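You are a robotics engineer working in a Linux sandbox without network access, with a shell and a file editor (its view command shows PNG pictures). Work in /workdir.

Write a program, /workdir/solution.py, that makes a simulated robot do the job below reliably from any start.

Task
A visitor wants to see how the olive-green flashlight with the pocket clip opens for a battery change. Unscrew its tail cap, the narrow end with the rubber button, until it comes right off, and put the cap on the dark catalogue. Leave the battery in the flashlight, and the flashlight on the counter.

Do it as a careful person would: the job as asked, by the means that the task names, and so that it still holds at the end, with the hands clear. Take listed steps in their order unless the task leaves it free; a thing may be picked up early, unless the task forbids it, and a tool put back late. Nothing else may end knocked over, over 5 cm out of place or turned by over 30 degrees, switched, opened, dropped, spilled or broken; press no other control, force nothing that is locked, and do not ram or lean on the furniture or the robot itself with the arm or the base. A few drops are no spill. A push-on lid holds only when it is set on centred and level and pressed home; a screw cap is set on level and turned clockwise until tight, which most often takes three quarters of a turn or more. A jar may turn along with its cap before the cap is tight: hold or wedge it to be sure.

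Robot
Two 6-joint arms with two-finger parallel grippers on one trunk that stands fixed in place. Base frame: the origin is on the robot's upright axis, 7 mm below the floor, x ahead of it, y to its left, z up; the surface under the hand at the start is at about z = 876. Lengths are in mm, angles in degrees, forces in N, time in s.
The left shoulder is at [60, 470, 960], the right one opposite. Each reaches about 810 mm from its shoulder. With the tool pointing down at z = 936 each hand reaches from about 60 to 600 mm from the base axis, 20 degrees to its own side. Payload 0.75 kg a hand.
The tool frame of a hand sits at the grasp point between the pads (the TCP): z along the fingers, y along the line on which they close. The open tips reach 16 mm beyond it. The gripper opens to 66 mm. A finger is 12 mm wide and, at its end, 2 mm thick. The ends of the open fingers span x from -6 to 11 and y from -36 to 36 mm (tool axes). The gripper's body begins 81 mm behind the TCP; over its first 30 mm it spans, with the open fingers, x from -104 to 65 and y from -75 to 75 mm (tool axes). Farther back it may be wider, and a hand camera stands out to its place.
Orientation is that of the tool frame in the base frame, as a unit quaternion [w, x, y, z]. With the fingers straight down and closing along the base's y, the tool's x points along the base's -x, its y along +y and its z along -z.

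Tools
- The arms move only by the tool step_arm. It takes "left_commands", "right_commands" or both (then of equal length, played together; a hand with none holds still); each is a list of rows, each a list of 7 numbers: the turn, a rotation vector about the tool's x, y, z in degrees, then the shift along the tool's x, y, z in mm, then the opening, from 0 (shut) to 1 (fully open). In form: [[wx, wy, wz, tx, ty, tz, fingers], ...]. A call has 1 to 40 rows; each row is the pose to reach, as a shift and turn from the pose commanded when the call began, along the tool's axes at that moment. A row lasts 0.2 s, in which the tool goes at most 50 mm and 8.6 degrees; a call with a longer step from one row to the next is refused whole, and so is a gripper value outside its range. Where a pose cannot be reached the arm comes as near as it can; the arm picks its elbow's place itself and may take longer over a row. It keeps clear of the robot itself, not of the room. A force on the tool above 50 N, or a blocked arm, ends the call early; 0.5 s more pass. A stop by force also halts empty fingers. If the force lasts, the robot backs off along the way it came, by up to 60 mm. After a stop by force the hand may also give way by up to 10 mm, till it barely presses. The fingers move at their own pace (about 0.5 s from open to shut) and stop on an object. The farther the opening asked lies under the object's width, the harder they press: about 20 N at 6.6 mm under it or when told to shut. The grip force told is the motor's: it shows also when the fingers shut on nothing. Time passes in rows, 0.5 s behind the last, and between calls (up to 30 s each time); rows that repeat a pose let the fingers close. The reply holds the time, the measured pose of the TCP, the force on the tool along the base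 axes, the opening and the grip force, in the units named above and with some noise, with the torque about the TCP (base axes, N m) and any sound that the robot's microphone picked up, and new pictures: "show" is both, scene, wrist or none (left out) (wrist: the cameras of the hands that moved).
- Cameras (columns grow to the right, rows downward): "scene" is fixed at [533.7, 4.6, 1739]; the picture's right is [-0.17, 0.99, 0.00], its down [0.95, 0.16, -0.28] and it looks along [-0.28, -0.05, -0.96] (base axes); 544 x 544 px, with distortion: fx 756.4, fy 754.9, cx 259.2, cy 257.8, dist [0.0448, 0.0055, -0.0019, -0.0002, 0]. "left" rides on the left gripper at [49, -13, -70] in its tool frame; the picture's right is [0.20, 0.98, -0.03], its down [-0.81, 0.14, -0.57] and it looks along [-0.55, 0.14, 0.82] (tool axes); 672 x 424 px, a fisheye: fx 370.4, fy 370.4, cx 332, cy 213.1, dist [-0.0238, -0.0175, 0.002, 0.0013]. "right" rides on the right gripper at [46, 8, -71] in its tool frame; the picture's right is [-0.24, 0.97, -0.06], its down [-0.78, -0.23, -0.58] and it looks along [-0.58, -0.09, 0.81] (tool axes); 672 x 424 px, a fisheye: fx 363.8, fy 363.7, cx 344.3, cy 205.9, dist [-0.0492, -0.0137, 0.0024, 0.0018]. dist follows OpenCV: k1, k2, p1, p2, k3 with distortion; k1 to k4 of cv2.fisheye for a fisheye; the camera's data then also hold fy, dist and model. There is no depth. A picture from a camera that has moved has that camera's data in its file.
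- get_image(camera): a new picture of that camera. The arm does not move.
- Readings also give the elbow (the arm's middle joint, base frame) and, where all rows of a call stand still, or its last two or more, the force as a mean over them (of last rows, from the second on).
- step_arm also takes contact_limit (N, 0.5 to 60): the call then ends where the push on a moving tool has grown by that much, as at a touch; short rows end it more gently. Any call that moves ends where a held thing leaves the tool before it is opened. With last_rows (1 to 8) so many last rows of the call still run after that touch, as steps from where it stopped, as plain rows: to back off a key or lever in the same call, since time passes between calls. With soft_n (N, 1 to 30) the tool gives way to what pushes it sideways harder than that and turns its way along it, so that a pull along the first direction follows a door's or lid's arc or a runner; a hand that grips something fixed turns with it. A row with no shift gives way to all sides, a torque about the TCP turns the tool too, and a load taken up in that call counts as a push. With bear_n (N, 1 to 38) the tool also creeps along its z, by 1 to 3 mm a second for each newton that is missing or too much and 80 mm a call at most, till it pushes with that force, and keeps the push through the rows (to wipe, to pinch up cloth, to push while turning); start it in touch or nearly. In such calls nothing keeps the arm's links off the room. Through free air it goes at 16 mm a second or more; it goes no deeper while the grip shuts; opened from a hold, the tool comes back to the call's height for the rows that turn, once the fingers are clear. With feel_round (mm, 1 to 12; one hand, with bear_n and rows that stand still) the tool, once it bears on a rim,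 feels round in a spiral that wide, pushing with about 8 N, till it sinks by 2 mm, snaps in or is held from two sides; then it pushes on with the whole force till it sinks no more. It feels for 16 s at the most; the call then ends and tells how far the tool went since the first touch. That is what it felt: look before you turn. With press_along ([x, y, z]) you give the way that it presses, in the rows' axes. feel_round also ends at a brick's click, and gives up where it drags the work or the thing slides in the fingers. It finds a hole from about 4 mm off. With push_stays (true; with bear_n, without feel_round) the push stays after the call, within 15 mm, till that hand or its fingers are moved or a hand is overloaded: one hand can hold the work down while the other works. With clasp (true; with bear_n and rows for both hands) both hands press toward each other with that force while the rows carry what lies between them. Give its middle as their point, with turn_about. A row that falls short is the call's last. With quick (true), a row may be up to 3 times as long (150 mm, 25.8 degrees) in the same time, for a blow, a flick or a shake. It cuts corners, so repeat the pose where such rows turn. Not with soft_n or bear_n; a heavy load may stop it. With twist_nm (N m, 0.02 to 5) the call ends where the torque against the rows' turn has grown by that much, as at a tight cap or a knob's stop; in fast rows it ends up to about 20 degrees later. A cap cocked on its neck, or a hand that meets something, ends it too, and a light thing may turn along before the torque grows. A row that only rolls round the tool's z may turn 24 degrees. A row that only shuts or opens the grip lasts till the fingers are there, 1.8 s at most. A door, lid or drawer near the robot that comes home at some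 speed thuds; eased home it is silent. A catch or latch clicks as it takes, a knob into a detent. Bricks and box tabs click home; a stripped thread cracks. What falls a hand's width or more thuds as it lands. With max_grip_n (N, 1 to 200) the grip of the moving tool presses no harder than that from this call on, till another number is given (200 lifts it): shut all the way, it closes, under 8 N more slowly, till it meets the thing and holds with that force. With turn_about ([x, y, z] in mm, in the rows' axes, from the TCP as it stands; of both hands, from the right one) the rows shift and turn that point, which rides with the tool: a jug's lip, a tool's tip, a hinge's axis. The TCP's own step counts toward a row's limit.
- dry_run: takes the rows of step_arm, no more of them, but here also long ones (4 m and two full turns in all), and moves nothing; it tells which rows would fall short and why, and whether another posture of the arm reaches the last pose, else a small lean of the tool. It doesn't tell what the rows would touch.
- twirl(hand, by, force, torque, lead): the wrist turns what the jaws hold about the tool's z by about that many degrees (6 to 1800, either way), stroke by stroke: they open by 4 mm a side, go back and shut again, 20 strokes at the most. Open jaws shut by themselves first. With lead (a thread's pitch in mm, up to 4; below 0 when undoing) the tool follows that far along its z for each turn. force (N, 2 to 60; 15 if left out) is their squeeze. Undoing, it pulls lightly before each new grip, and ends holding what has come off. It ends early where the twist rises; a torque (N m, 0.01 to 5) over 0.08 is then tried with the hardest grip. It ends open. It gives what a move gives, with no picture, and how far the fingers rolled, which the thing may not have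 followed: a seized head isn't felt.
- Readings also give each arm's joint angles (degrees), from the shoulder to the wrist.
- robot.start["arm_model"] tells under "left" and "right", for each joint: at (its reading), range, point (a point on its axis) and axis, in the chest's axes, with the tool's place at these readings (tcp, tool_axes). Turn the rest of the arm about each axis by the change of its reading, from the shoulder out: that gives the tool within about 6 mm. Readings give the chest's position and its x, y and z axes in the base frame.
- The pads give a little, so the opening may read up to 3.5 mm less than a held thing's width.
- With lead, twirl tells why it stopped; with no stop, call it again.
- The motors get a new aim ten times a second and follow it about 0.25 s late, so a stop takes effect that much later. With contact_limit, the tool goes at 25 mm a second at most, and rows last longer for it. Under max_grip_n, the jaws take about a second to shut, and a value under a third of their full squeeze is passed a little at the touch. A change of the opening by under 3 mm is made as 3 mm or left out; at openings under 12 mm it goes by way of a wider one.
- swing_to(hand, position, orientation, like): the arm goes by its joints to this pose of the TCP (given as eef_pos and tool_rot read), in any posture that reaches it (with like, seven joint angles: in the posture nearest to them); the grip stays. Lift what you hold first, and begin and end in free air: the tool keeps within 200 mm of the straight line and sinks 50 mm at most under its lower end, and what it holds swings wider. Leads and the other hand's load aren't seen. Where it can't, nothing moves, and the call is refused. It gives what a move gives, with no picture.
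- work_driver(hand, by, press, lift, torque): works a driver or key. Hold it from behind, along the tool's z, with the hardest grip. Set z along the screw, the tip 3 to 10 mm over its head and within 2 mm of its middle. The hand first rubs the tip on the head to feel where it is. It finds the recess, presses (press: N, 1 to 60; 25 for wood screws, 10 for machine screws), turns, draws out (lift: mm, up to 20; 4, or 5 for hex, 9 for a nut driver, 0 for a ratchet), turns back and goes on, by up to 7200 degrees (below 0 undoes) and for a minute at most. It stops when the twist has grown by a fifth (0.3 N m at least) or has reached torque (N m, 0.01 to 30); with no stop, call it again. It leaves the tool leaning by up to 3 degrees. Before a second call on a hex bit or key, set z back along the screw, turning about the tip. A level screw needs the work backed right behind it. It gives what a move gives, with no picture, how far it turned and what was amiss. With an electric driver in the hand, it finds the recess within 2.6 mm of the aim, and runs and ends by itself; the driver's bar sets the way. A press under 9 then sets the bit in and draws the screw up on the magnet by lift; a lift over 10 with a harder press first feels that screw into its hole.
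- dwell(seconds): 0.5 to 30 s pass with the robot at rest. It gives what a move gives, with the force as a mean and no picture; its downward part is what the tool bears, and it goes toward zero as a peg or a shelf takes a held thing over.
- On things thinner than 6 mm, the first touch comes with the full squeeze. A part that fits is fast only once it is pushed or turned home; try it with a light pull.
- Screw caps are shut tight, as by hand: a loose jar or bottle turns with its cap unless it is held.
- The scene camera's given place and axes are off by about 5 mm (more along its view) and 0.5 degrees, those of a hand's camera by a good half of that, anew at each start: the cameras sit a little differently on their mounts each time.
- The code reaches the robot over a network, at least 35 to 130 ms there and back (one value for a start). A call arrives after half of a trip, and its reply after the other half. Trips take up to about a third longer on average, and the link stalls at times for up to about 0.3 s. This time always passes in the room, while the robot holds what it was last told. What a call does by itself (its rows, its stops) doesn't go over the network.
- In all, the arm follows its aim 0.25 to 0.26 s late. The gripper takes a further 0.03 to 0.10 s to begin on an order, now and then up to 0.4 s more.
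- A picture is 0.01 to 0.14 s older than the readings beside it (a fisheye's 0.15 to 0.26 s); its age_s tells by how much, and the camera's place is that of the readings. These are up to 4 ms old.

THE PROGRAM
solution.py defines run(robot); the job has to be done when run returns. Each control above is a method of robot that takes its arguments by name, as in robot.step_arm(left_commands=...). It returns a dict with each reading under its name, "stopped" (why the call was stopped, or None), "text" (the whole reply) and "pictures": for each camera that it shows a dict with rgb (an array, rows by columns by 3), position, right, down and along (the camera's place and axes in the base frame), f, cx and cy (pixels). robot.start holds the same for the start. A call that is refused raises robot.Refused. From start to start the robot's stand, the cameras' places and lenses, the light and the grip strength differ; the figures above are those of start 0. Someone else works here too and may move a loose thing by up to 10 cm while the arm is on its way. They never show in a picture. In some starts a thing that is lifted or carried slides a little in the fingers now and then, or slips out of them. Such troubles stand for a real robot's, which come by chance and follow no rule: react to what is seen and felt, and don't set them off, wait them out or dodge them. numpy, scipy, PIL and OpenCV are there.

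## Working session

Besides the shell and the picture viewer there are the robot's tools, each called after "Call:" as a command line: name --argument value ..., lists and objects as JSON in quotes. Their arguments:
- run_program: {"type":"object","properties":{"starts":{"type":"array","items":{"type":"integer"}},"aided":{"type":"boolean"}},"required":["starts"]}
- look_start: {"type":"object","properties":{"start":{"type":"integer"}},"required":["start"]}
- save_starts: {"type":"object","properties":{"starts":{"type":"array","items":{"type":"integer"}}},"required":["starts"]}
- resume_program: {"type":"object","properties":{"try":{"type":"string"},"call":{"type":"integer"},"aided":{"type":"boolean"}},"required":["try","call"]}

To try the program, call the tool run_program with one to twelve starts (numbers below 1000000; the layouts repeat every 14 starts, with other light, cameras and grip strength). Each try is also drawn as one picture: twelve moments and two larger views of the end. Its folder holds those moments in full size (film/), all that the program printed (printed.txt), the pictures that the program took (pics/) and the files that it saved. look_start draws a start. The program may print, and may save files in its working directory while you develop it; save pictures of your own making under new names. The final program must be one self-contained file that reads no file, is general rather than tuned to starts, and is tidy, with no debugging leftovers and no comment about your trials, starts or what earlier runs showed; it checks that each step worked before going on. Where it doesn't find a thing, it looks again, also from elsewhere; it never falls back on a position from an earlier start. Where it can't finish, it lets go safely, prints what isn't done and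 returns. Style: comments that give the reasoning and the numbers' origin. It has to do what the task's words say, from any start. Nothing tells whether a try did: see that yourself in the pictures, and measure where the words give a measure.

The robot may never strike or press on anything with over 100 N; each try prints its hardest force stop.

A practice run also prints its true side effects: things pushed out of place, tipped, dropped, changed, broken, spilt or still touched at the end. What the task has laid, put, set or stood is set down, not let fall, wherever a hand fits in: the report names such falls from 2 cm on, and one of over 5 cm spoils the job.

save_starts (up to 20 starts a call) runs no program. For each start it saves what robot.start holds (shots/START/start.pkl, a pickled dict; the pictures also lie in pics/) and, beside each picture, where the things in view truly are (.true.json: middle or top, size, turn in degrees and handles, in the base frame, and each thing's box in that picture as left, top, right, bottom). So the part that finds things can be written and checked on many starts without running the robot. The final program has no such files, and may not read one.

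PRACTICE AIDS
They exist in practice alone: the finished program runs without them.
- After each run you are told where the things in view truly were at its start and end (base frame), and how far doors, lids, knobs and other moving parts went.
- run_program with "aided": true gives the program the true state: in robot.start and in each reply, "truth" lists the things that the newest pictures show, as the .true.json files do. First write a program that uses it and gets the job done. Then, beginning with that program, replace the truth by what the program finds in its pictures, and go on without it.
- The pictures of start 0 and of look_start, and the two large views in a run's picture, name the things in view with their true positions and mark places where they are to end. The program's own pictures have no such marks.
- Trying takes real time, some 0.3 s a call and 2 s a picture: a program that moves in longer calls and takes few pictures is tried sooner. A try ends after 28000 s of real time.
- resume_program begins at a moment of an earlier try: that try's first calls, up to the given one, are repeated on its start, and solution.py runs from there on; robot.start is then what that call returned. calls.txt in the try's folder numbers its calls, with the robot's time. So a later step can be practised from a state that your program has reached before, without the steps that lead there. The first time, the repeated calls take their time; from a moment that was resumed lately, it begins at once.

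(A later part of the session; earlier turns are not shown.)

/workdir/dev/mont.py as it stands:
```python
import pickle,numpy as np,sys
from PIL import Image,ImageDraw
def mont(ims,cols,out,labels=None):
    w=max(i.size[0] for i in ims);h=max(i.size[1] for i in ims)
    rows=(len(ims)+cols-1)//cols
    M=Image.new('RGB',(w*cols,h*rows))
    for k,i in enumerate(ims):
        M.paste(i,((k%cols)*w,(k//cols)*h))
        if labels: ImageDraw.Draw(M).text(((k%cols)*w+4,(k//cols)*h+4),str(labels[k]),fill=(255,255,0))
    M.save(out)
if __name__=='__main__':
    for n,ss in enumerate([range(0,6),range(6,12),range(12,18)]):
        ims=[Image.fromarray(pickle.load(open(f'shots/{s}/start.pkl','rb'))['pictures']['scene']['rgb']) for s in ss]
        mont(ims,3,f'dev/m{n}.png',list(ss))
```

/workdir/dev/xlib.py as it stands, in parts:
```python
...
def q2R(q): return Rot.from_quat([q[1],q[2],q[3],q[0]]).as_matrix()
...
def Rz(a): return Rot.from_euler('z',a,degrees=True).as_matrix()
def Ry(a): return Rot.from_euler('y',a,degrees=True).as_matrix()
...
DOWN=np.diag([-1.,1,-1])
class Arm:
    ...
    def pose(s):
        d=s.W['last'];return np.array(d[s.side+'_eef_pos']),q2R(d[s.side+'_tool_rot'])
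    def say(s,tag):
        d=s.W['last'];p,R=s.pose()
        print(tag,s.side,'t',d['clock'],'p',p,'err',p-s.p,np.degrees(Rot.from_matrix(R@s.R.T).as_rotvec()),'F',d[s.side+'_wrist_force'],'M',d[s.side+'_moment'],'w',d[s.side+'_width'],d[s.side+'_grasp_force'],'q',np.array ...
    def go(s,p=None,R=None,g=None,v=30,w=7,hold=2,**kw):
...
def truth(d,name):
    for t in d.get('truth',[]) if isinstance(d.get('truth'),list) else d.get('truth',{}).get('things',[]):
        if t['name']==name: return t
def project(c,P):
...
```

View /workdir/runs/003_start0/film.png

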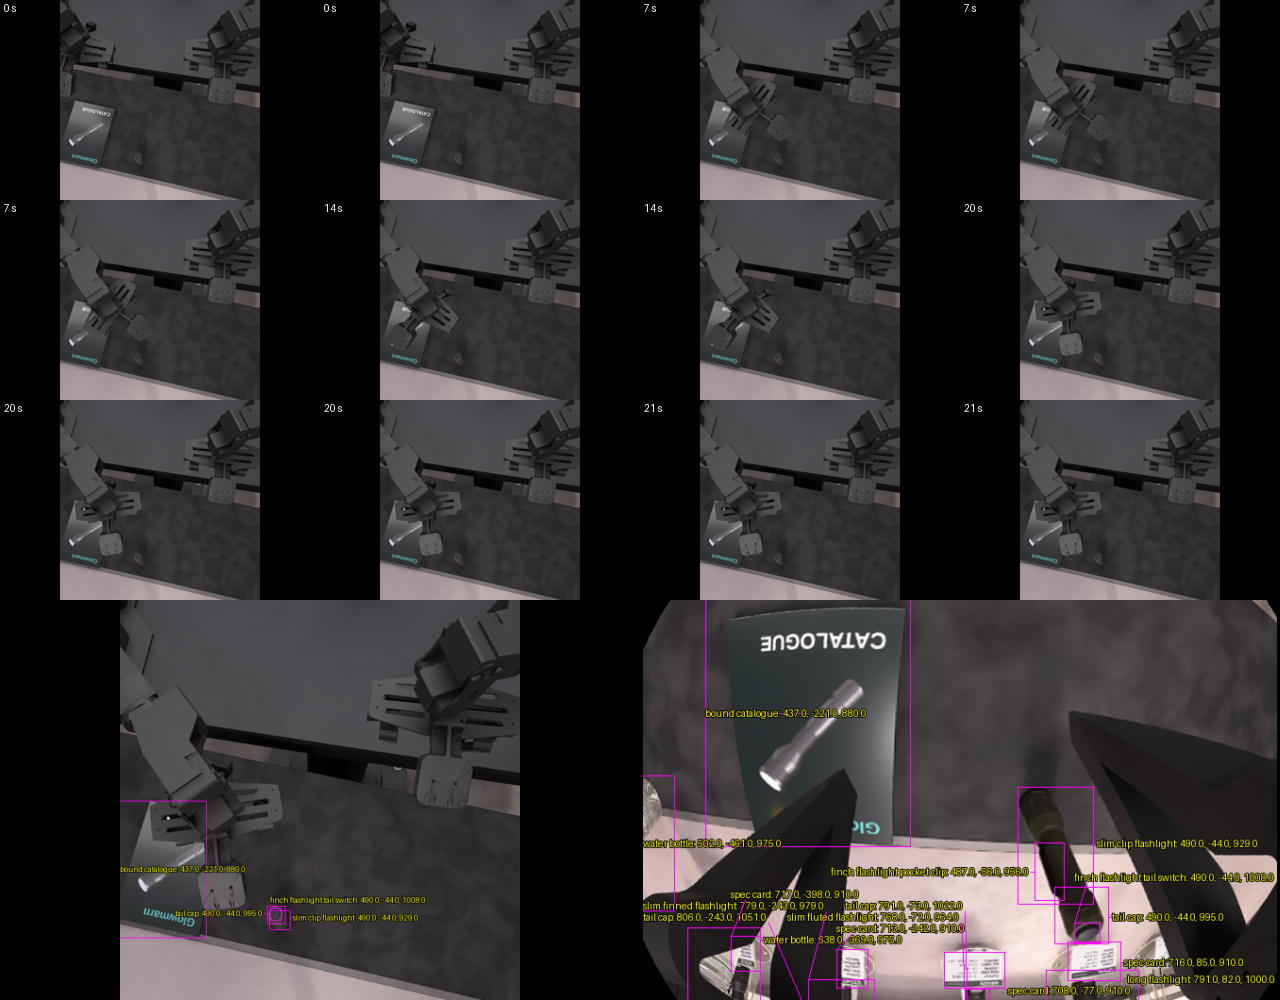

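```bash
cd /workdir && python3 -c "
import pickle
L=pickle.load(open('runs/003_start0/log.pkl','rb'))
print(L[2][1]['truth'][:4]); print({k:v for k,v in L[2][1]['pictures']['right'].items() if k!='rgb'})
for s in (2,5,3):
    d=pickle.load(open(f'shots/{s}/start.pkl','rb'))
    for a in ('left','right'): print(s,a,d['arm_model'][a]['at'],d['arm_model'][a]['point'],d['arm_model'][a]['axis'],d['arm_model'][a]['tcp'],d[a+'_tool_rot'])
"
cat >> dev/xlib.py <<'E'
class Kin:
    """FK from arm_model"""
    def __init__(s,start,side):
        m=start['arm_model'][side];k=[0,1,3,4,5,6]
        s.o=np.array(start['chest position'])
        s.at=np.array(m['at'])[k];s.rng=np.array(m['range'])[k]
        s.pt=np.array(m['point'])[k]+s.o;s.ax=np.array(m['axis'])[k];s.ax/=np.linalg.norm(s.ax,axis=1)[:,None]
        s.tcp=np.array(m['tcp'])+s.o;s.R0=Rot.from_matrix(np.array(m['tool_axes']).T).as_matrix()
    def fk(s,q,full=False):
        R=np.eye(3);t=np.zeros(3);P=[];A=[]
        for i in range(6):
            P.append(R@s.pt[i]+t);A.append(R@s.ax[i])
            Ri=cv2.Rodrigues(s.ax[i]*np.radians(q[i]-s.at[i]))[0]
            t=t+R@(s.pt[i]-Ri@s.pt[i]);R=R@Ri
        if full: return R@s.tcp+t,R@s.R0,np.array(P),np.array(A)
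        return R@s.tcp+t,R@s.R0
E
python3 -c "
import sys;sys.path.insert(0,'dev')
from xlib import *
np.set_printoptions(precision=3)
for s in (0,2,5):
  d=pickle.load(open(f'shots/{s}/start.pkl','rb'))
  for a in ('left','right'):
    K=Kin(d,a);print(s,a,np.abs(K.R0-q2R(d[a+'_tool_rot'])).max(),np.abs(K.R0.T-q2R(d[a+'_tool_rot'])).max())
    if s==0: print(*K.fk(np.zeros(6),True),sep='\n')
for s in range(20):
  d=pickle.load(open(f'shots/{s}/start.pkl','rb'))
  for a in ('left','right'):
    c=d['pictures'][a];R=q2R(d[a+'_tool_rot'])
    print(s,a,(R.T@(c['position']-d[a+'_eef_pos'])).round(0),(R.T@c['along']).round(2),(R.T@c['right']).round(2),c['f'],c['rgb'].shape,c['model'])
"
```

```text
[{'name': 'slim clip flashlight', 'centre': [490.0, -44.0, 929.0], 'size': [28.0, 28.0, 107.0], 'yaw': -14.0, 'tilt': 0, 'foot_top_z': [876.0, 983.0]}, {'name': 'finch flashlight tail switch', 'centre': [490.0, -44.0, 1008.0], 'handles': [[490.0, -44.0, 1010.0]], 'moves': 'slides', 'axis': [0.0, 0.0, -1.0], 'now': -0.0, 'shut_open': [0.0, 2.0]}, {'name': 'tail cap', 'centre': [490.0, -44.0, 995.0], 'size': [23.0, 23.0, 22.0], 'yaw': -14.0, 'tilt': 0, 'foot_top_z': [983.0, 1006.0]}, {'name': 'finch flashlight pocket clip', 'centre': [487.0, -56.0, 956.0], 'moves': 'turns', 'axis': [-0.97, 0.24, 0.0], 'pivot': [487.0, -55.0, 979.0], 'now': -0.0, 'shut_open': [0.0, 6.0]}]
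{'position': array([ 345.6, -125. , 1097.1]), 'right': array([-0.1145,  0.9926,  0.0411]), 'down': array([0.8233, 0.0717, 0.5629]), 'along': array([ 0.5558,  0.0984, -0.8255]), 'f': 363.8, 'cx': 344.3, 'cy': 205.9, 'fy': 363.7, 'dist': array([-0.0492, -0.0137,  0.0024,  0.0018]), 'model': 'fisheye', 'age_s': 0.24}
2 left [-88.64, -12.58, 0.0, 78.71, -0.03, 114.89, -88.66] [[60.0, 470.0, -48.0], [60.0, 470.0, 0.0], [60.0, 470.0, 0.0], [59.8, 462.8, 305.8], [64.2, 645.6, 386.7], [66.3, 737.0, 427.2], [66.2, 735.2, 322.5]] [[0.0, 0.0, -1.0], [-0.9997, 0.0237, 0.0], [0.0, 0.0, 0.0], [-0.9997, 0.0237, 0.0], [-0.0216, -0.9142, -0.4047], [-0.9997, 0.0234, 0.0005], [0.0009, 0.0178, 0.9998]] [66.2, 733.5, 227.5] [0.0, 0.0, 1.0, -0.009]
2 right [0.04, -19.29, 0.0, 90.88, 0.08, 108.84, 0.0] [[60.0, -470.0, -48.1], [60.0, -470.0, 0.0], [60.0, -470.0, 0.0], [17.1, -470.0, 302.8], [206.8, -469.9, 366.0], [301.7, -469.8, 397.6], [300.9, -469.7, 292.8]] [[0.0, 0.0, 1.0], [-0.0008, 1.0, 0.0], [0.0, 0.0, 0.0], [-0.0008, 1.0, 0.0], [0.9488, 0.0007, 0.3158], [-0.0012, 1.0, 0.0013], [-0.0076, 0.0013, -1.0]] [300.3, -469.6, 197.8] [-0.003, 0.0, 1.0, 0.001]
5 left [0.16, -19.4, 0.01, 90.97, -0.09, 108.83, 0.19] [[60.0, 470.0, -48.1], [60.0, 470.0, 0.0], [60.0, 470.0, 0.0], [16.5, 470.1, 302.7], [206.2, 469.6, 366.0], [301.1, 469.3, 397.6], [300.4, 469.5, 292.9]] [[0.0, 0.0, -1.0], [0.0028, 1.0, 0.0], [0.0, 0.0, 0.0], [0.0028, 1.0, 0.0], [-0.9487, 0.0026, -0.3163], [0.0023, 1.0, 0.0015], [0.0068, -0.0016, 1.0]] [299.8, 469.6, 197.9] [-0.003, -0.001, 1.0, 0.001]
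5 right [-88.64, -9.83, 0.0, 69.53, -0.01, 120.47, -88.78] [[60.0, -470.0, -48.0], [60.0, -470.0, 0.0], [60.0, -470.0, 0.0], [60.2, -477.4, 305.8], [64.3, -650.1, 406.7], [66.3, -736.4, 457.2], [66.3, -736.1, 352.4]] [[0.0, 0.0, 1.0], [0.9997, 0.0237, 0.0], [0.0, 0.0, 0.0], [0.9997, 0.0237, 0.0], [0.0204, -0.8631, 0.5047], [0.9997, 0.0236, -0.0001], [-0.0002, 0.0029, -1.0]] [66.4, -735.8, 257.4] [0.0, -0.001, 1.0, 0.002]
3 left [0.12, -19.28, 0.0, 90.9, -0.13, 108.83, 0.12] [[60.0, 470.0, -48.0], [60.0, 470.0, 0.0], [60.0, 470.0, 0.0], [17.2, 470.1, 302.8], [207.0, 469.7, 365.9], [301.9, 469.5, 397.4], [301.0, 469.7, 292.7]] [[0.0, 0.0, -1.0], [0.0022, 1.0, 0.0], [0.0, 0.0, 0.0], [0.0022, 1.0, 0.0], [-0.949, 0.002, -0.3152], [0.0014, 1.0, 0.0022], [0.0079, -0.0022, 1.0]] [300.4, 469.9, 197.7] [-0.003, -0.001, 1.0, 0.001]
3 right [-0.03, -19.34, 0.0, 90.97, 0.11, 108.81, -0.22] [[60.0, -470.0, -48.1], [60.0, -470.0, 0.0], [60.0, -470.0, 0.0], [16.8, -470.0, 302.8], [206.7, -470.1, 365.8], [301.6, -470.1, 397.3], [300.8, -469.9, 292.6]] [[0.0, 0.0, 1.0], [0.0004, 1.0, 0.0], [0.0, 0.0, 0.0], [0.0004, 1.0, 0.0], [0.9491, -0.0004, 0.3151], [-0.0002, 1.0, 0.0018], [-0.0077, 0.0018, -1.0]] [300.1, -469.7, 197.6] [-0.003, -0.002, 1.0, 0.001]
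0 left 0.0013036618998711735 0.011803958330659604
[ 119.394  469.905 1759.825]
[[ 1.     0.001 -0.001]
 [-0.001  1.    -0.   ]
 [ 0.001  0.     1.   ]]
[[  60.     470.     912.   ]
 [  60.     470.     960.1  ]
 [ 119.462  469.994 1260.116]
 [ 119.489  469.992 1460.112]
 [ 119.503  469.991 1560.109]
 [ 119.521  469.985 1664.819]]
[[ 0.  0. -1.]
 [-0.  1.  0.]
 [-0.  1.  0.]
 [ 0. -0. -1.]
 [-0.  1.  0.]
 [ 0.  0. -1.]]
0 right 0.0009020206307220821 0.011302944484901463
[ 119.611 -470.046 1759.798]
[[ 1.    -0.001 -0.001]
 [ 0.001  1.    -0.   ]
 [ 0.001  0.     1.   ]]
[[  60.    -470.     912.1  ]
 [  60.    -470.     960.1  ]
 [ 119.596 -469.99  1260.149]
 [ 119.625 -470.023 1460.062]
 [ 119.658 -470.045 1560.087]
 [ 119.682 -469.985 1664.793]]
[[ 0.  0.  1.]
 [-0.  1.  0.]
 [-0.  1.  0.]
 [ 0.  0.  1.]
 [-0.  1.  0.]
 [ 0. -0.  1.]]
2 left 0.0007017390218177635 0.0007017390218177635
2 right 0.0008001564899198458 0.012800036491119835
5 left 0.0004003116612309285 0.012000367943376746
5 right 0.0011004764243816908 0.0011004764243816908
0 left [ 49. -13. -71.] [-0.55  0.14  0.82] [ 0.19  0.98 -0.03] 370.4 (424, 672, 3) fisheye
0 right [ 47.   9. -69.] [-0.58 -0.09  0.81] [-0.24  0.97 -0.06] 363.8 (424, 672, 3) fisheye
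1 left [ 51. -10. -70.] [-0.56  0.21  0.8 ] [ 0.28  0.96 -0.06] 358.0 (424, 672, 3) fisheye
1 right [ 57.  13. -73.] [-0.55 -0.12  0.83] [-0.25  0.97 -0.03] 379.6 (424, 672, 3) fisheye
2 left [ 48. -17. -73.] [-0.59  0.09  0.8 ] [0.23 0.97 0.06] 368.7 (424, 672, 3) fisheye
2 right [ 56.  18. -72.] [-0.56 -0.08  0.82] [-0.23  0.97 -0.06] 378.9 (424, 672, 3) fisheye
3 left [ 49. -12. -71.] [-0.61  0.14  0.78] [ 0.17  0.99 -0.05] 368.8 (424, 672, 3) fisheye
3 right [ 53.  16. -72.] [-0.54 -0.12  0.83] [-0.26  0.96 -0.03] 365.6 (424, 672, 3) fisheye
4 left [ 42. -17. -70.] [-0.6   0.14  0.79] [0.31 0.95 0.06] 352.8 (424, 672, 3) fisheye
4 right [ 49.  11. -71.] [-0.6  -0.21  0.77] [-0.22  0.97  0.09] 352.2 (424, 672, 3) fisheye
5 left [ 50. -10. -73.] [-0.53  0.13  0.84] [0.26 0.97 0.01] 369.9 (424, 672, 3) fisheye
5 right [ 47.  13. -68.] [-0.57 -0.08  0.82] [-0.18  0.98 -0.03] 356.5 (424, 672, 3) fisheye
6 left [ 51. -18. -73.] [-0.61  0.12  0.79] [0.3  0.95 0.09] 384.0 (424, 672, 3) fisheye
6 right [ 57.  14. -73.] [-0.59 -0.13  0.8 ] [-0.2   0.98  0.01] 348.0 (424, 672, 3) fisheye
7 left [ 47. -17. -72.] [-0.56  0.1   0.82] [0.19 0.98 0.01] 373.1 (424, 672, 3) fisheye
7 right [ 51.  15. -68.] [-0.54 -0.2   0.81] [-0.25  0.97  0.07] 357.6 (424, 672, 3) fisheye
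8 left [ 49.  -8. -74.] [-0.53  0.13  0.84] [0.33 0.94 0.06] 352.8 (424, 672, 3) fisheye
8 right [ 45.  15. -67.] [-0.57 -0.14  0.81] [-0.31  0.95 -0.05] 364.7 (424, 672, 3) fisheye
9 left [ 51. -10. -75.] [-0.57  0.22  0.8 ] [0.37 0.93 0.01] 385.8 (424, 672, 3) fisheye
9 right [ 51.  11. -73.] [-0.57 -0.12  0.81] [-0.27  0.96 -0.05] 367.2 (424, 672, 3) fisheye
10 left [ 52. -15. -70.] [-0.56  0.09  0.82] [0.18 0.98 0.02] 389.2 (424, 672, 3) fisheye
10 right [ 54.  15. -72.] [-0.53 -0.14  0.84] [-0.33  0.94 -0.06] 374.0 (424, 672, 3) fisheye
11 left [ 47. -15. -73.] [-0.5   0.16  0.85] [ 0.27  0.96 -0.02] 353.7 (424, 672, 3) fisheye
11 right [ 54.  15. -71.] [-0.61 -0.15  0.78] [-0.19  0.98  0.03] 366.0 (424, 672, 3) fisheye
12 left [ 53. -20. -74.] [-0.63  0.11  0.77] [ 0.16  0.99 -0.01] 373.0 (424, 672, 3) fisheye
12 right [ 49.   9. -68.] [-0.59 -0.1   0.8 ] [-0.2   0.98 -0.03] 370.5 (424, 672, 3) fisheye
13 left [ 52. -20. -71.] [-0.57  0.22  0.79] [ 0.25  0.96 -0.09] 353.5 (424, 672, 3) fisheye
13 right [ 50.  10. -72.] [-0.51 -0.13  0.85] [-0.18  0.98  0.05] 360.6 (424, 672, 3) fisheye
14 left [ 51. -14. -71.] [-0.61  0.18  0.77] [ 0.24  0.97 -0.04] 346.2 (424, 672, 3) fisheye
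14 right [ 57.  12. -72.] [-0.6  -0.23  0.77] [-0.29  0.96  0.06] 369.7 (424, 672, 3) fisheye
15 left [ 49. -14. -72.] [-0.63  0.12  0.77] [ 0.15  0.99 -0.03] 375.2 (424, 672, 3) fisheye
15 right [ 56.  15. -71.] [-0.52 -0.13  0.85] [-0.17  0.98  0.05] 358.3 (424, 672, 3) fisheye
16 left [ 49. -18. -72.] [-0.57  0.08  0.82] [0.2  0.98 0.04] 352.6 (424, 672, 3) fisheye
16 right [ 50.  13. -73.] [-0.61 -0.1   0.78] [-0.21  0.98 -0.03] 386.7 (424, 672, 3) fisheye
17 left [ 53. -20. -72.] [-0.59  0.17  0.79] [ 0.24  0.97 -0.02] 367.6 (424, 672, 3) fisheye
17 right [ 49.   8. -69.] [-0.54 -0.11  0.84] [-0.25  0.97 -0.03] 372.2 (424, 672, 3) fisheye
18 left [ 50. -18. -76.] [-0.56  0.07  0.83] [0.24 0.97 0.08] 375.2 (424, 672, 3) fisheye
18 right [ 56.  14. -72.] [-0.52 -0.07  0.85] [-0.23  0.97 -0.06] 361.4 (424, 672, 3) fisheye
19 left [ 49. -18. -74.] [-0.63  0.11  0.76] [0.17 0.98 0.  ] 356.9 (424, 672, 3) fisheye
19 right [ 48.  18. -71.] [-0.62 -0.18  0.76] [-0.19  0.98  0.08] 349.4 (424, 672, 3) fisheye
```

```bash
cd /workdir && cat >> dev/xlib.py <<'E'
SGN={'left':-1,'right':1}
def shoulder(side): return np.array([60.,-470*SGN[side],960.])
def fk(side,q):
    s=SGN[side];R=Rz(s*q[0])@Ry(q[1]);E=shoulder(side)+R@[59.55,0,300]
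    R=R@Ry(q[2]);W=E+R@[0,0,300];R=R@Rz(s*q[3])@Ry(q[4])@Rz(s*q[5])
    return W+199.7*R[:,2],R,E,W
def ik(side,p,R,flip=False):
    s=SGN[side];w=p-199.7*R[:,2]-shoulder(side)
    a=np.degrees(np.arctan2(w[1],w[0]));r=np.hypot(*w[:2]);D=np.linalg.norm(w)
    L=np.hypot(59.55,300);off=np.degrees(np.arctan2(59.55,300))
    c=(D*D-L*L-9e4)/(600*L)
    if abs(c)>1: return None
    b=np.arccos(c)
    q1=np.degrees(np.arctan2(r,w[2])-np.arctan2(300*np.sin(b),L+300*np.cos(b)))-off;q2=np.degrees(b)+off
    M=(Rz(a)@Ry(q1+q2)).T@R
    q4=np.degrees(np.arccos(np.clip(M[2,2],-1,1)));q3=np.degrees(np.arctan2(M[1,2],M[0,2]));q5=np.degrees(np.arctan2(M[2,1],-M[2,0]))
    if flip: q4=-q4;q3=(q3+360)%360-180;q5=(q5+360)%360-180
    return np.array([s*a,q1,q2,s*q3,q4,s*q5])
E
cat > dev/e2.py <<'E'
def run(robot):
    W={'last':robot.start};log=[]
    cap=truth(robot.start,'tail cap');c=np.array(cap['centre'])
    side='left' if c[1]>0 else 'right'
    A=Arm(robot,side,W)
    def snap(tag,cam=side):
        d=robot.get_image(camera=cam);log.append((tag,d,W['last']))
        for t in d['truth']:
            if t['name'] in ('tail cap','slim clip flashlight') and np.linalg.norm(t['centre']-c)<200:
                print('   ',t['name'],t['centre'],t['yaw'],t['tilt'],project(d['pictures'][cam],t['centre']))
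        return d
    R=Rz(0)@DOWN
    A.go(A.p+[0,0,20],R)
    for h in (110,40):
        print(ik(side,c+[0,0,h],R))
        d=A.go(c+[0,0,h],R);A.say('above');snap('above%d'%h)
    for a in (-45,-90,0):
        A.go(R=Rz(a)@DOWN);A.say('rot');snap('rot%d'%a)
    for i in range(4):
        p,Rm=A.pose()
        A.go(A.p+(c+[0,0,40]-p),R@Rm.T@A.R);A.say('corr')
    snap('corr')
    pickle.dump(log,open('log.pkl','wb'))
E
cat dev/xlib.py dev/e2.py > solution.py
```

```text
(no output)
```

Call:
run_program --starts '[2]' --aided true

```text
start 2: the program ran to its end; ended at 19 s after 16 calls; force stops 0; side effects: none; picture: runs/004_start2/film.png
truly, at the start (base frame, mm): slim clip flashlight middle [118.0, 836.0, 1024.0], turned 82.0 degrees; lid middle [-37.0, 815.0, 1182.0], turned 130.0 degrees; finch flashlight tail switch middle [118.0, 836.0, 1112.0], slid to -0.0 (shut 0.0, open 3.0); tail cap middle [118.0, 836.0, 1097.0], turned 82.0 degrees; water bottle middle [-37.0, 815.0, 1075.0], turned 130.0 degrees; finch flashlight pocket clip middle [132.0, 834.0, 1054.0], turned to -0.0 degrees (shut 0.0, open 6.0); bound catalogue middle [286.0, 776.0, 969.0], turned -6.0 degrees; spec card middle [140.0, 1088.0, 1002.0], turned -4.0 degrees; spec card middle [-40.0, 1107.0, 1002.0], turned -5.0 degrees; slim fluted flashlight middle [139.0, 1156.0, 1063.0], turned -4.0 degrees
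truly, at the end (base frame, mm): slim clip flashlight middle [118.0, 836.0, 1024.0], turned 82.0 degrees; finch flashlight tail switch middle [118.0, 836.0, 1112.0], slid to -0.0 (shut 0.0, open 3.0); tail cap middle [118.0, 836.0, 1097.0], turned 82.0 degrees; lid middle [-37.0, 815.0, 1182.0], turned 130.0 degrees; water bottle middle [-37.0, 815.0, 1075.0], turned 130.0 degrees; bound catalogue middle [286.0, 776.0, 969.0], turned -6.0 degrees; spec card middle [140.0, 1088.0, 1002.0], turned -4.0 degrees; slim fluted flashlight middle [139.0, 1156.0, 1063.0], turned -4.0 degrees; spec card middle [-40.0, 1107.0, 1002.0], turned -5.0 degrees; tail cap middle [141.0, 1181.0, 1127.0], turned -4.0 degrees; spec card middle [325.0, 1084.0, 1002.0], turned -3.0 degrees; long flashlight middle [-32.0, 1190.0, 1103.0], turned -5.0 degrees; slim finned flashlight middle [331.0, 1158.0, 1079.0], turned -3.0 degrees
truly, parts that move: finch flashlight tail switch slides from 0 (shut) to 3 (open) mm: -0 at the start, -0 to -0 on the way, -0 at the end; finch flashlight pocket clip turns from 0 (shut) to 6 (open) degrees: -0 at the start, -0 to -0 on the way, -0 at the end; wren flashlight tail switch slides from 0 (shut) to 3 (open) mm: -0 at the start, -0 to -0 on the way, -0 at the end; stoat flashlight tail switch slides from 0 (shut) to 3 (open) mm: -0 at the start, -0 to -0 on the way, -0 at the end
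[-81.   11.9  44.6  -0.  123.5 -81. ]
above left t 3.0 p [ 117.7  835.8 1206.8] err [-0.3 -0.2 -0.2] [ 0.1 -0.1  0. ] F [-4.5, -20.5, -21.5] M [0.37, -0.08, -0.06] w 65.9 0.0 q [-81.  12.   0.  45.   0. 123. -81.] None
    slim clip flashlight [118.0, 836.0, 1024.0] 82.0 0 [[358.6  56.2]]
    tail cap [118.0, 836.0, 1097.0] 82.0 0 [[361.3  83.2]]
[-81.    4.3  69.8  -0.  105.9 -81. ]
above left t 4.8 p [ 120.   839.  1129.3] err [ 2.   3.  -7.7] [-1.3  0.2  0. ] F [4.0, 19.5, 12.6] M [-0.34, 0.04, 0.03] w 65.9 0.2 q [-81.   6.   0.  70.   0. 106. -81.] None
    slim clip flashlight [118.0, 836.0, 1024.0] 82.0 0 [[360.8  81.8]]
    tail cap [118.0, 836.0, 1097.0] 82.0 0 [[360.6 140.6]]
rot left t 7.3 p [ 119.6  839.  1129.2] err [ 1.6  3.  -7.8] [-1.3  0.3 -0. ] F [0.2, 4.5, -1.1] M [-0.11, -0.07, 0.01] w 65.9 0.1 q [ -81.    6.    0.   70.   -0.  106. -126.] None
    slim clip flashlight [118.0, 836.0, 1024.0] 82.0 0 [[359.4  84.3]]
    tail cap [118.0, 836.0, 1097.0] 82.0 0 [[357.8 147.4]]
rot left t 9.9 p [ 119.2  839.2 1129.2] err [ 1.2  3.2 -7.8] [-1.2  0.4 -0. ] F [0.9, 3.9, -0.2] M [-0.07, -0.06, 0.04] w 65.9 0.1 q [ -81.    6.    0.   70.   -0.  106. -171.] None
    slim clip flashlight [118.0, 836.0, 1024.0] 82.0 0 [[361.1  86.3]]
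    tail cap [118.0, 836.0, 1097.0] 82.0 0 [[362.2 153.2]]
rot left t 13.7 p [ 118.4  839.1 1129.1] err [ 0.4  3.1 -7.9] [-1.1  0.3 -0.2] F [-0.2, -3.5, -8.5] M [0.34, -0.13, -0.06] w 65.9 0.0 q [-81.   6.   0.  70.  -0. 106. -81.] None
    slim clip flashlight [118.0, 836.0, 1024.0] 82.0 0 [[359.7  85.2]]
    tail cap [118.0, 836.0, 1097.0] 82.0 0 [[358.9 145. ]]
corr left t 15.0 p [ 118.   837.3 1133.1] err [  0.4   4.4 -11.8] [-2.1  0.7 -0.2] F [-0.1, -1.5, -9.5] M [0.35, -0.14, -0.07] w 65.9 0.1 q [-81.   5.   0.  70.  -0. 106. -81.] None
corr left t 16.3 p [ 118.2  835.8 1139.5] err [ 0.6  4.2 -9.3] [-1.7  0.3 -0.1] F [1.5, 6.4, 0.4] M [-0.21, 0.13, 0.07] w 65.9 0.1 q [-81.   4.   0.  70.   0. 106. -81.] None
corr left t 17.5 p [ 118.2  835.9 1139.5] err [ 0.8  4.1 -6.8] [-1.3 -0.1 -0. ] F [2.1, 15.2, 9.2] M [-0.4, -0.01, -0.03] w 65.9 0.1 q [-81.   4.   0.  70.   0. 106. -81.] None
corr left t 18.7 p [ 117.1  835.6 1137.2] err [-0.1  3.7 -6.6] [-1.   0.1  0.2] F [1.0, 16.4, 11.1] M [-0.39, -0.07, -0.08] w 65.9 0.0 q [-81.   4.   0.  70.  -0. 106. -81.] None
    slim clip flashlight [118.0, 836.0, 1024.0] 82.0 0 [[360.6  83.3]]
    tail cap [118.0, 836.0, 1097.0] 82.0 0 [[365.5 140.3]]
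```

```bash
cd /workdir && cat > dev/showlog.py <<'E'
import sys; sys.path.insert(0,'dev')
from mont import *
from xlib import *
L=pickle.load(open(sys.argv[1]+'/log.pkl','rb'))
sel=[int(x) for x in sys.argv[2:]] or range(len(L))
ims=[];lab=[]
for i in sel:
    tag,d=L[i][:2]
    for cam,c in d['pictures'].items():
        im=(255*(c['rgb']/255.)**0.6).astype(np.uint8).copy()
        for t in d.get('truth',[]):
            if t['name'] in('tail cap','slim clip flashlight') and t['tilt']<10:
                for z in t['foot_top_z']:
                    a=np.linspace(0,2*np.pi,24);r=t['size'][0]/2
                    P=np.c_[t['centre'][0]+r*np.cos(a),t['centre'][1]+r*np.sin(a),z+0*a]
                    for u in project(c,P): cv2.circle(im,tuple(int(round(x)) for x in u),0,(255,0,0),-1)
        ims.append(Image.fromarray(im));lab.append(f'{i} {tag}')
mont(ims,2,'dev/m0.png',lab)
E
python3 dev/showlog.py runs/004_start2 0 1 3 5
```

```text
(no output)
```

View /workdir/dev/m0.png

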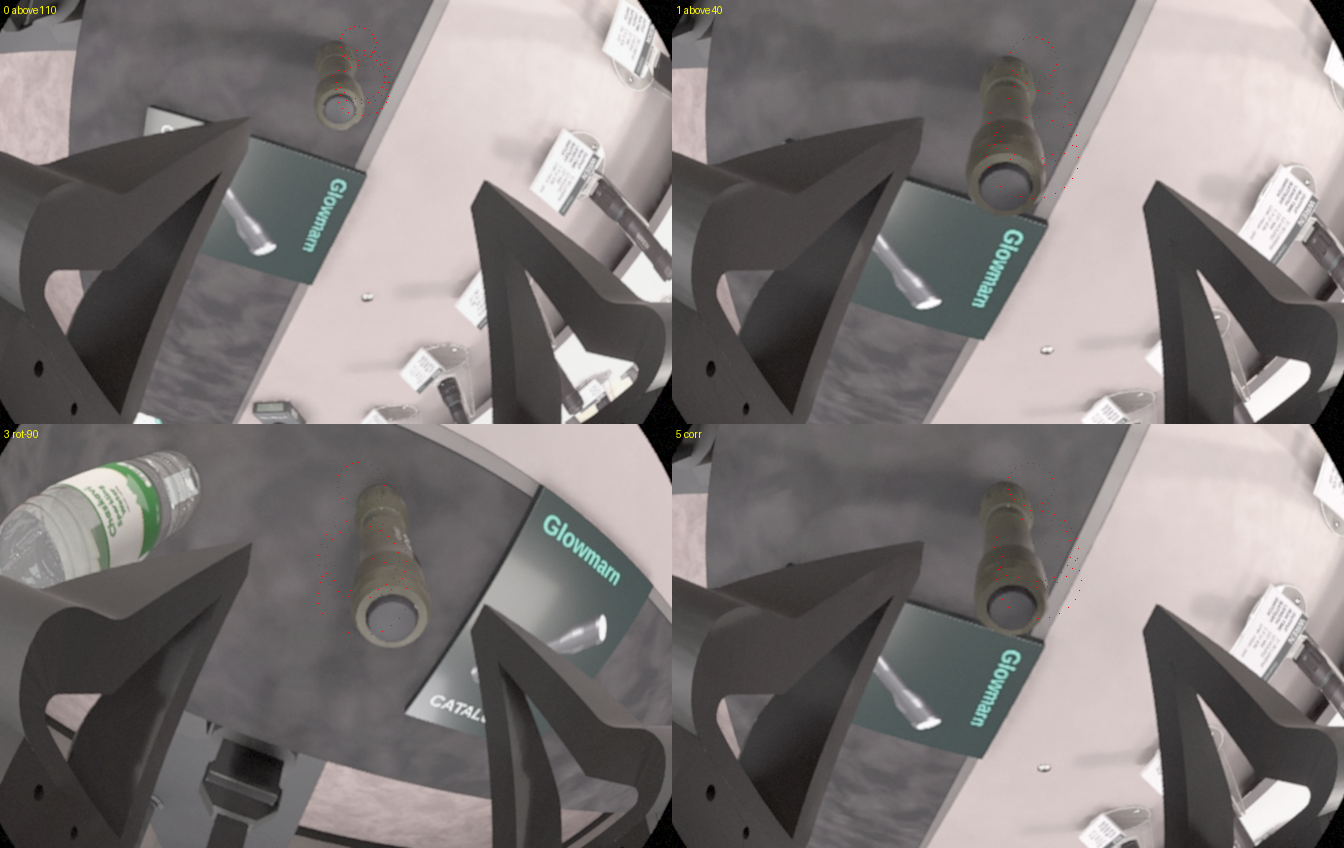

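```bash
cd /workdir && cat >> dev/xlib.py <<'E'
def rays(c,uv):
    uv=np.asarray(uv,float).reshape(-1,2)
    a=(uv[:,0]-c['cx'])/c['f'];b=(uv[:,1]-c['cy'])/c['fy'];k=c['dist']
    if c['model']=='fisheye':
        td=np.hypot(a,b)+1e-9;th=td.copy()
        for i in range(8): th=td/(1+k[0]*th**2+k[1]*th**4+k[2]*th**6+k[3]*th**8)
        d=np.c_[a/td*np.sin(th),b/td*np.sin(th),np.cos(th)]
    else:
        u=cv2.undistortPoints(np.c_[a,b][:,None],np.eye(3),np.array(k,float))[:,0]
        d=np.c_[u,np.ones(len(u))];d/=np.linalg.norm(d,axis=1)[:,None]
    return d@np.array([c['right'],c['down'],c['along']])
def triang(O,D):
    A=sum(np.eye(3)-np.outer(d,d) for d in D);b=sum((np.eye(3)-np.outer(d,d))@o for o,d in zip(O,D))
    return np.linalg.solve(A,b)
E
python3 -c "
import sys;sys.path.insert(0,'dev')
from xlib import *
L=pickle.load(open('runs/004_start2/log.pkl','rb'))
C=[L[i][1]['pictures']['left'] for i in (1,3)]
print(triang([c['position'] for c in C],[rays(c,u)[0] for c,u in zip(C,[(333,183),(391,193)])]))
print(triang([c['position'] for c in C],[rays(c,u)[0] for c,u in zip(C,[(336,77),(381,82)])]))
"
```

```text
[ 128.8  830.7 1108. ]
[135.5 823.7 960.1]
```

```bash
cd /workdir && cat >> dev/xlib.py <<'E'
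def align(a,b):
    a=a/np.linalg.norm(a);b=b/np.linalg.norm(b);v=np.cross(a,b);n=np.linalg.norm(v)
    return np.eye(3) if n<1e-9 else Rot.from_rotvec(v/n*np.arctan2(n,a@b)).as_matrix()
def reach(A,p,R,n=3,**kw):
    for i in range(n):
        pm,Rm=A.pose()
        if i and np.linalg.norm(pm-p)<1.2: break
        A.go(A.p+(p-pm),R@Rm.T@A.R,**kw)
E
cat > dev/e3.py <<'E'
def run(robot):
    W={'last':robot.start};log=[]
    cap=truth(robot.start,'tail cap');c=np.array(cap['centre'])
    side='left'
    A=Arm(robot,side,W)
    def snap(tag,cam=side):
        A.say(tag)
        d=robot.get_image(camera=cam);log.append((tag,d,W['last']))
        print('      ',[(t['name'][:5],t['centre'],t.get('yaw'),t.get('tilt')) for t in d['truth'] if t['name'] in ('tail cap','slim clip flashlight') and np.linalg.norm(t['centre']-c)<200])
        return d
    top=np.array([128.8,830.7,1108]);u=top-[135.5,823.7,960.1];u/=np.linalg.norm(u)
    R=align(np.array([0,0,1.]),u)@DOWN
    A.go(A.p+[0,0,20],DOWN)
    A.go(top+u*80,R)
    reach(A,top+u*25,R);snap('pre')
    reach(A,top-u*7,R,v=10);snap('at')
    A.go(g=0,hold=4);snap('grip')
    def turn(a,**kw):
        n=int(abs(a)/10)
        d=robot.step_arm(left_commands=[[0,0,0,0,0,0,0]]*10+[[0,0,-a*(i+1)/n,0,0,0,0] for i in range(n)],**kw);W['last']=d
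        print([l for l in d['text'].split('\n') if not l.startswith(('left_','right_','chest','clock'))])
    turn(30);snap('free')
    turn(30,bear_n=10);snap('10')
    turn(30,bear_n=18);snap('18')
    turn(30,bear_n=25);snap('25')
    pickle.dump(log,open('log.pkl','wb'))
E
cat dev/xlib.py dev/e3.py > solution.py
```

```text
(no output)
```

Call:
run_program --starts '[2]' --aided true

```text
start 2: the program ran to its end; ended at 26 s after 19 calls; force stops 0; side effects: finch is still touched; finch/cap is still touched; picture: runs/005_start2/film.png
truly, at the start (base frame, mm): slim clip flashlight middle [118.0, 836.0, 1024.0], turned 82.0 degrees; lid middle [-37.0, 815.0, 1182.0], turned 130.0 degrees; finch flashlight tail switch middle [118.0, 836.0, 1112.0], slid to -0.0 (shut 0.0, open 3.0); tail cap middle [118.0, 836.0, 1097.0], turned 82.0 degrees; water bottle middle [-37.0, 815.0, 1075.0], turned 130.0 degrees; finch flashlight pocket clip middle [132.0, 834.0, 1054.0], turned to -0.0 degrees (shut 0.0, open 6.0); bound catalogue middle [286.0, 776.0, 969.0], turned -6.0 degrees; spec card middle [140.0, 1088.0, 1002.0], turned -4.0 degrees; spec card middle [-40.0, 1107.0, 1002.0], turned -5.0 degrees; slim fluted flashlight middle [139.0, 1156.0, 1063.0], turned -4.0 degrees
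truly, at the end (base frame, mm): slim clip flashlight middle [117.0, 832.0, 1024.0], turned 170.0 degrees; tail cap middle [117.0, 832.0, 1097.0], turned -171.0 degrees; finch flashlight pocket clip middle [120.0, 846.0, 1054.0], turned to -0.0 degrees (shut 0.0, open 6.0); finch flashlight tail switch middle [117.0, 832.0, 1112.0], slid to -0.0 (shut 0.0, open 3.0); water bottle middle [-37.0, 815.0, 1075.0], turned 130.0 degrees; lid middle [-37.0, 815.0, 1182.0], turned 130.0 degrees; bound catalogue middle [286.0, 776.0, 969.0], turned -6.0 degrees; spec card middle [140.0, 1088.0, 1002.0], turned -4.0 degrees; slim fluted flashlight middle [139.0, 1156.0, 1063.0], turned -4.0 degrees; spec card middle [-40.0, 1107.0, 1002.0], turned -5.0 degrees; spec card middle [325.0, 1084.0, 1002.0], turned -3.0 degrees; long flashlight middle [-32.0, 1190.0, 1103.0], turned -5.0 degrees; slim finned flashlight middle [331.0, 1158.0, 1079.0], turned -3.0 degrees
truly, parts that move: finch flashlight tail switch slides from 0 (shut) to 3 (open) mm: -0 at the start, -0 to -0 on the way, -0 at the end; finch flashlight pocket clip turns from 0 (shut) to 6 (open) degrees: -0 at the start, -0 to -0 on the way, -0 at the end
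pre left t 5.7 p [ 127.7  832.1 1133.7] err [ 3.5  5.  -8.9] [-1.2  0.3 -0.1] F [3.5, 18.9, 11.4] M [-0.42, -0.03, -0.05] w 65.9 0.1 q [-81.   5.   0.  69.   3. 108. -80.] None
       [('slim ', [118.0, 836.0, 1024.0], 82.0, 0), ('tail ', [118.0, 836.0, 1097.0], 82.0, 0)]
at left t 10.2 p [ 128.2  829.5 1102.8] err [-0.4  1.9 -3.8] [-0.5  0.2  0.2] F [0.2, 2.9, 0.4] M [0.07, -0.1, -0.03] w 65.9 0.1 q [-81.   3.   0.  78.   3. 101. -80.] None
       [('slim ', [118.0, 836.0, 1024.0], 82.0, 0), ('tail ', [118.0, 836.0, 1097.0], 82.0, 0)]
grip left t 12.3 p [ 128.7  829.  1102.9] err [ 0.1  1.4 -3.7] [-0.6  0.2  0.2] F [-0.5, -1.6, -0.7] M [0.35, -0.14, -0.03] w 24.3 32.9 q [-81.   3.   0.  78.   3. 101. -80.] None
       [('slim ', [118.0, 835.0, 1024.0], 82.0, 1), ('tail ', [118.0, 833.0, 1097.0], 82.0, 1)]
["left joints allow a turn about the tool's z of: [120.0, -220.0]"]
free left t 15.7 p [ 128.8  828.5 1102.9] err [ 0.2  0.9 -3.7] [-2.   1.4 29.6] F [0.1, -2.4, -0.2] M [0.26, 0.04, 0.0] w 24.3 33.2 q [-81.   3.   0.  78.   3. 101. -51.] None
       [('slim ', [117.0, 834.0, 1024.0], 111.0, 1), ('tail ', [118.0, 833.0, 1097.0], 111.0, 1)]
["left joints allow a turn about the tool's z of: [150.0, -190.0]"]
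10 left t 19.0 p [ 128.8  827.6 1101.8] err [ 0.2 -0.  -4.8] [-2.   1.3 59.3] F [0.5, 7.4, 16.6] M [0.17, 0.05, -0.07] w 24.3 33.5 q [-81.   2.   0.  80.   3.  99. -21.] None
       [('slim ', [118.0, 831.0, 1024.0], 140.0, 0), ('tail ', [118.0, 832.0, 1097.0], 140.0, 0)]
["left joints allow a turn about the tool's z of: [180.0, -160.0]"]
18 left t 22.4 p [ 129.   826.4 1100.3] err [ 0.4 -1.2 -6.3] [-2.7  0.7 89.1] F [1.5, 7.0, 27.3] M [0.13, 0.21, -0.08] w 24.3 32.8 q [-81.   0.   0.  82.   3.  97.   9.] None
       [('slim ', [118.0, 831.0, 1024.0], 150.0, 0), ('tail ', [118.0, 831.0, 1097.0], 169.0, 0)]
["left joints allow a turn about the tool's z of: [210.0, -130.0]"]
25 left t 25.8 p [ 128.2  827.9 1076.1] err [ -0.4   0.3 -30.5] [ -4.   1. 119.] F [0.2, 11.7, 32.8] M [-0.3, 0.54, -0.11] w 22.4 33.4 q [-81.   0.   0.  87.   3.  91.  38.] None
       [('slim ', [117.0, 832.0, 1024.0], 169.0, 0), ('tail ', [117.0, 832.0, 1097.0], -171.0, 0)]
```

```bash
cd /workdir && cat > dev/e4.py <<'E'
def run(robot):
    W={'last':robot.start};log=[]
    b=truth(robot.start,'slim clip flashlight');c=np.array(b['centre'])
    side='left' if c[1]>-200 else 'right'
    A=Arm(robot,side,W)
    def snap(tag,cam=side):
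        A.say(tag)
        d=robot.get_image(camera=cam);log.append((tag,d,W['last']))
    v=c-shoulder(side);az=np.degrees(np.arctan2(v[1],v[0]))
    for pitch,back,up in ((50,150,60),(35,100,30),(20,80,25),(20,45,20)):
        R=Rz(az)@Ry(90+pitch);p=c-R[:,2]*back+[0,0,up]
        print(ik(side,p,R))
        A.go(p,R);snap(f'{pitch} {back}')
    snap('scene','scene')
    A.go(g=0,hold=4);snap('shut')
    A.go(g=.5,hold=4);snap('half')
    pickle.dump(log,open('log.pkl','wb'))
E
cat dev/xlib.py dev/e4.py > solution.py
cat > dev/olive.py <<'E'
import sys; sys.path.insert(0,'dev')
from mont import *
from xlib import *
def chroma(rgb,s=1.0):
    f=cv2.GaussianBlur(rgb.astype(np.float32),(0,0),s)+2
    L=np.log(f);y=(L[...,0]+L[...,1])/2-L[...,2];g=L[...,1]-L[...,0];v=f.mean(2)
    m=(v>20)&(v<90)
    return y-np.median(y[m]),g-np.median(g[m]),v
if __name__=='__main__':
    ims=[]
    for s in (0,2,4,6,9,12):
        y,g,v=chroma(pickle.load(open(f'shots/{s}/start.pkl','rb'))['pictures']['scene']['rgb'])
        ims.append(Image.fromarray(np.clip(np.dstack([y*500,y*500+g*500,v]),0,255).astype(np.uint8)))
    mont(ims,3,'dev/m1.png')
E
python3 dev/olive.py
```

```text
(no output)
```

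Call:
run_program --starts '[1]' --aided true

```text
start 1: the program ran to its end; ended at 12 s after 13 calls; force stops 0; side effects: none; picture: runs/006_start1/film.png
truly, at the start (base frame, mm): slim clip flashlight middle [578.0, 30.0, 921.0], turned 9.0 degrees; finch flashlight tail switch middle [578.0, 30.0, 1000.0], slid to -0.0 (shut 0.0, open 2.0); tail cap middle [578.0, 30.0, 987.0], turned 9.0 degrees; bound catalogue middle [536.0, -143.0, 871.0], turned -87.0 degrees; finch flashlight pocket clip middle [580.0, 17.0, 948.0], turned to -0.0 degrees (shut 0.0, open 6.0); lid middle [586.0, -335.0, 1063.0], turned -152.0 degrees; water bottle middle [586.0, -335.0, 967.0], turned -152.0 degrees
truly, at the end (base frame, mm): slim clip flashlight middle [578.0, 30.0, 921.0], turned 9.0 degrees; tail cap middle [578.0, 30.0, 987.0], turned 9.0 degrees; finch flashlight pocket clip middle [580.0, 17.0, 948.0], turned to -0.0 degrees (shut 0.0, open 6.0); finch flashlight tail switch middle [578.0, 30.0, 1000.0], slid to -0.0 (shut 0.0, open 2.0); bound catalogue middle [536.0, -143.0, 871.0], turned -87.0 degrees; spec card middle [792.0, 30.0, 902.0], turned -85.0 degrees; spec card middle [784.0, 192.0, 902.0], turned -86.0 degrees; slim fluted flashlight middle [852.0, 41.0, 956.0], turned -85.0 degrees; long flashlight middle [858.0, 198.0, 992.0], turned -86.0 degrees; tail cap middle [875.0, 43.0, 1014.0], turned -85.0 degrees; spec card middle [815.0, -135.0, 902.0], turned -84.0 degrees; spec card middle [793.0, 350.0, 902.0], turned -87.0 degrees; slim finned flashlight middle [881.0, -130.0, 970.0], turned -84.0 degrees; lid middle [586.0, -335.0, 1063.0], turned -152.0 degrees; water bottle middle [586.0, -335.0, 967.0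], turned -152.0 degrees; tail cap middle [908.0, -127.0, 1043.0], turned -84.0 degrees
truly, parts that move: finch flashlight tail switch slides from 0 (shut) to 2 (open) mm: -0 at the start, -0 to -0 on the way, -0 at the end; finch flashlight pocket clip turns from 0 (shut) to 6 (open) degrees: -0 at the start, -0 to -0 on the way, -0 at the end
[40.3 19.4 65.6  0.  54.9  0. ]
50 150 left t 2.8 p [ 502.8   93.9 1098.8] err [-1.7  1.5  2.9] [-0.2  0.3  0. ] F [-5.9, 6.4, 0.5] M [0.23, 0.38, -0.05] w 65.9 0.1 q [40. 19.  0. 66.  0. 56. -0.] None
[40.3 18.6 91.4  0.  15.  -0. ]
35 100 left t 4.4 p [ 515.4   83.7 1002.9] err [-0.2  0.7 -5.5] [0.4 0.6 0.1] F [8.9, -7.9, 2.3] M [0.35, 0.3, -0.03] w 65.9 0.0 q [40. 19.  0. 92.  0. 15. -0.] None
[  40.3   22.8  102.2 -180.    15.   180. ]
20 80 left t 6.1 p [521.8  79.1 979.4] err [1.1 0.4 6. ] [-0.2  0.1  0.3] F [-0.4, -1.5, 5.0] M [0.21, 0.39, 0.03] w 65.9 0.1 q [ 40.  22.   0. 102.   0. -14.   0.] None
[  40.3   29.7   94.1 -180.    13.7  180. ]
20 45 left t 7.6 p [545.2  58.8 957.8] err [-0.6  1.4  1.4] [-0.1  0.3  0.3] F [-11.1, 11.7, 1.4] M [-0.24, -0.35, -0.07] w 65.9 0.0 q [ 40.  29.   0.  94.   1. -13.  -0.] None
scene left t 7.6 p [545.2  58.8 957.8] err [-0.6  1.4  1.4] [-0.1  0.3  0.3] F [-11.1, 11.7, 1.4] M [-0.24, -0.35, -0.07] w 65.9 0.0 q [ 40.  29.   0.  94.   1. -13.  -0.] None
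shut left t 9.7 p [544.7  58.3 957.6] err [-1.1  0.9  1.2] [-0.1  0.4  0.2] F [-10.4, 9.3, 1.5] M [-0.16, -0.2, 0.0] w 0.0 26.0 q [ 40.  29.   0.  94.  -0. -13.   0.] None
half left t 11.6 p [545.   58.3 958.3] err [-0.8  0.9  1.9] [-0.3  0.4  0.2] F [-5.3, 5.5, 5.4] M [0.35, 0.29, -0.04] w 33.1 0.1 q [ 40.  29.   0.  94.   0. -13.   0.] None
```

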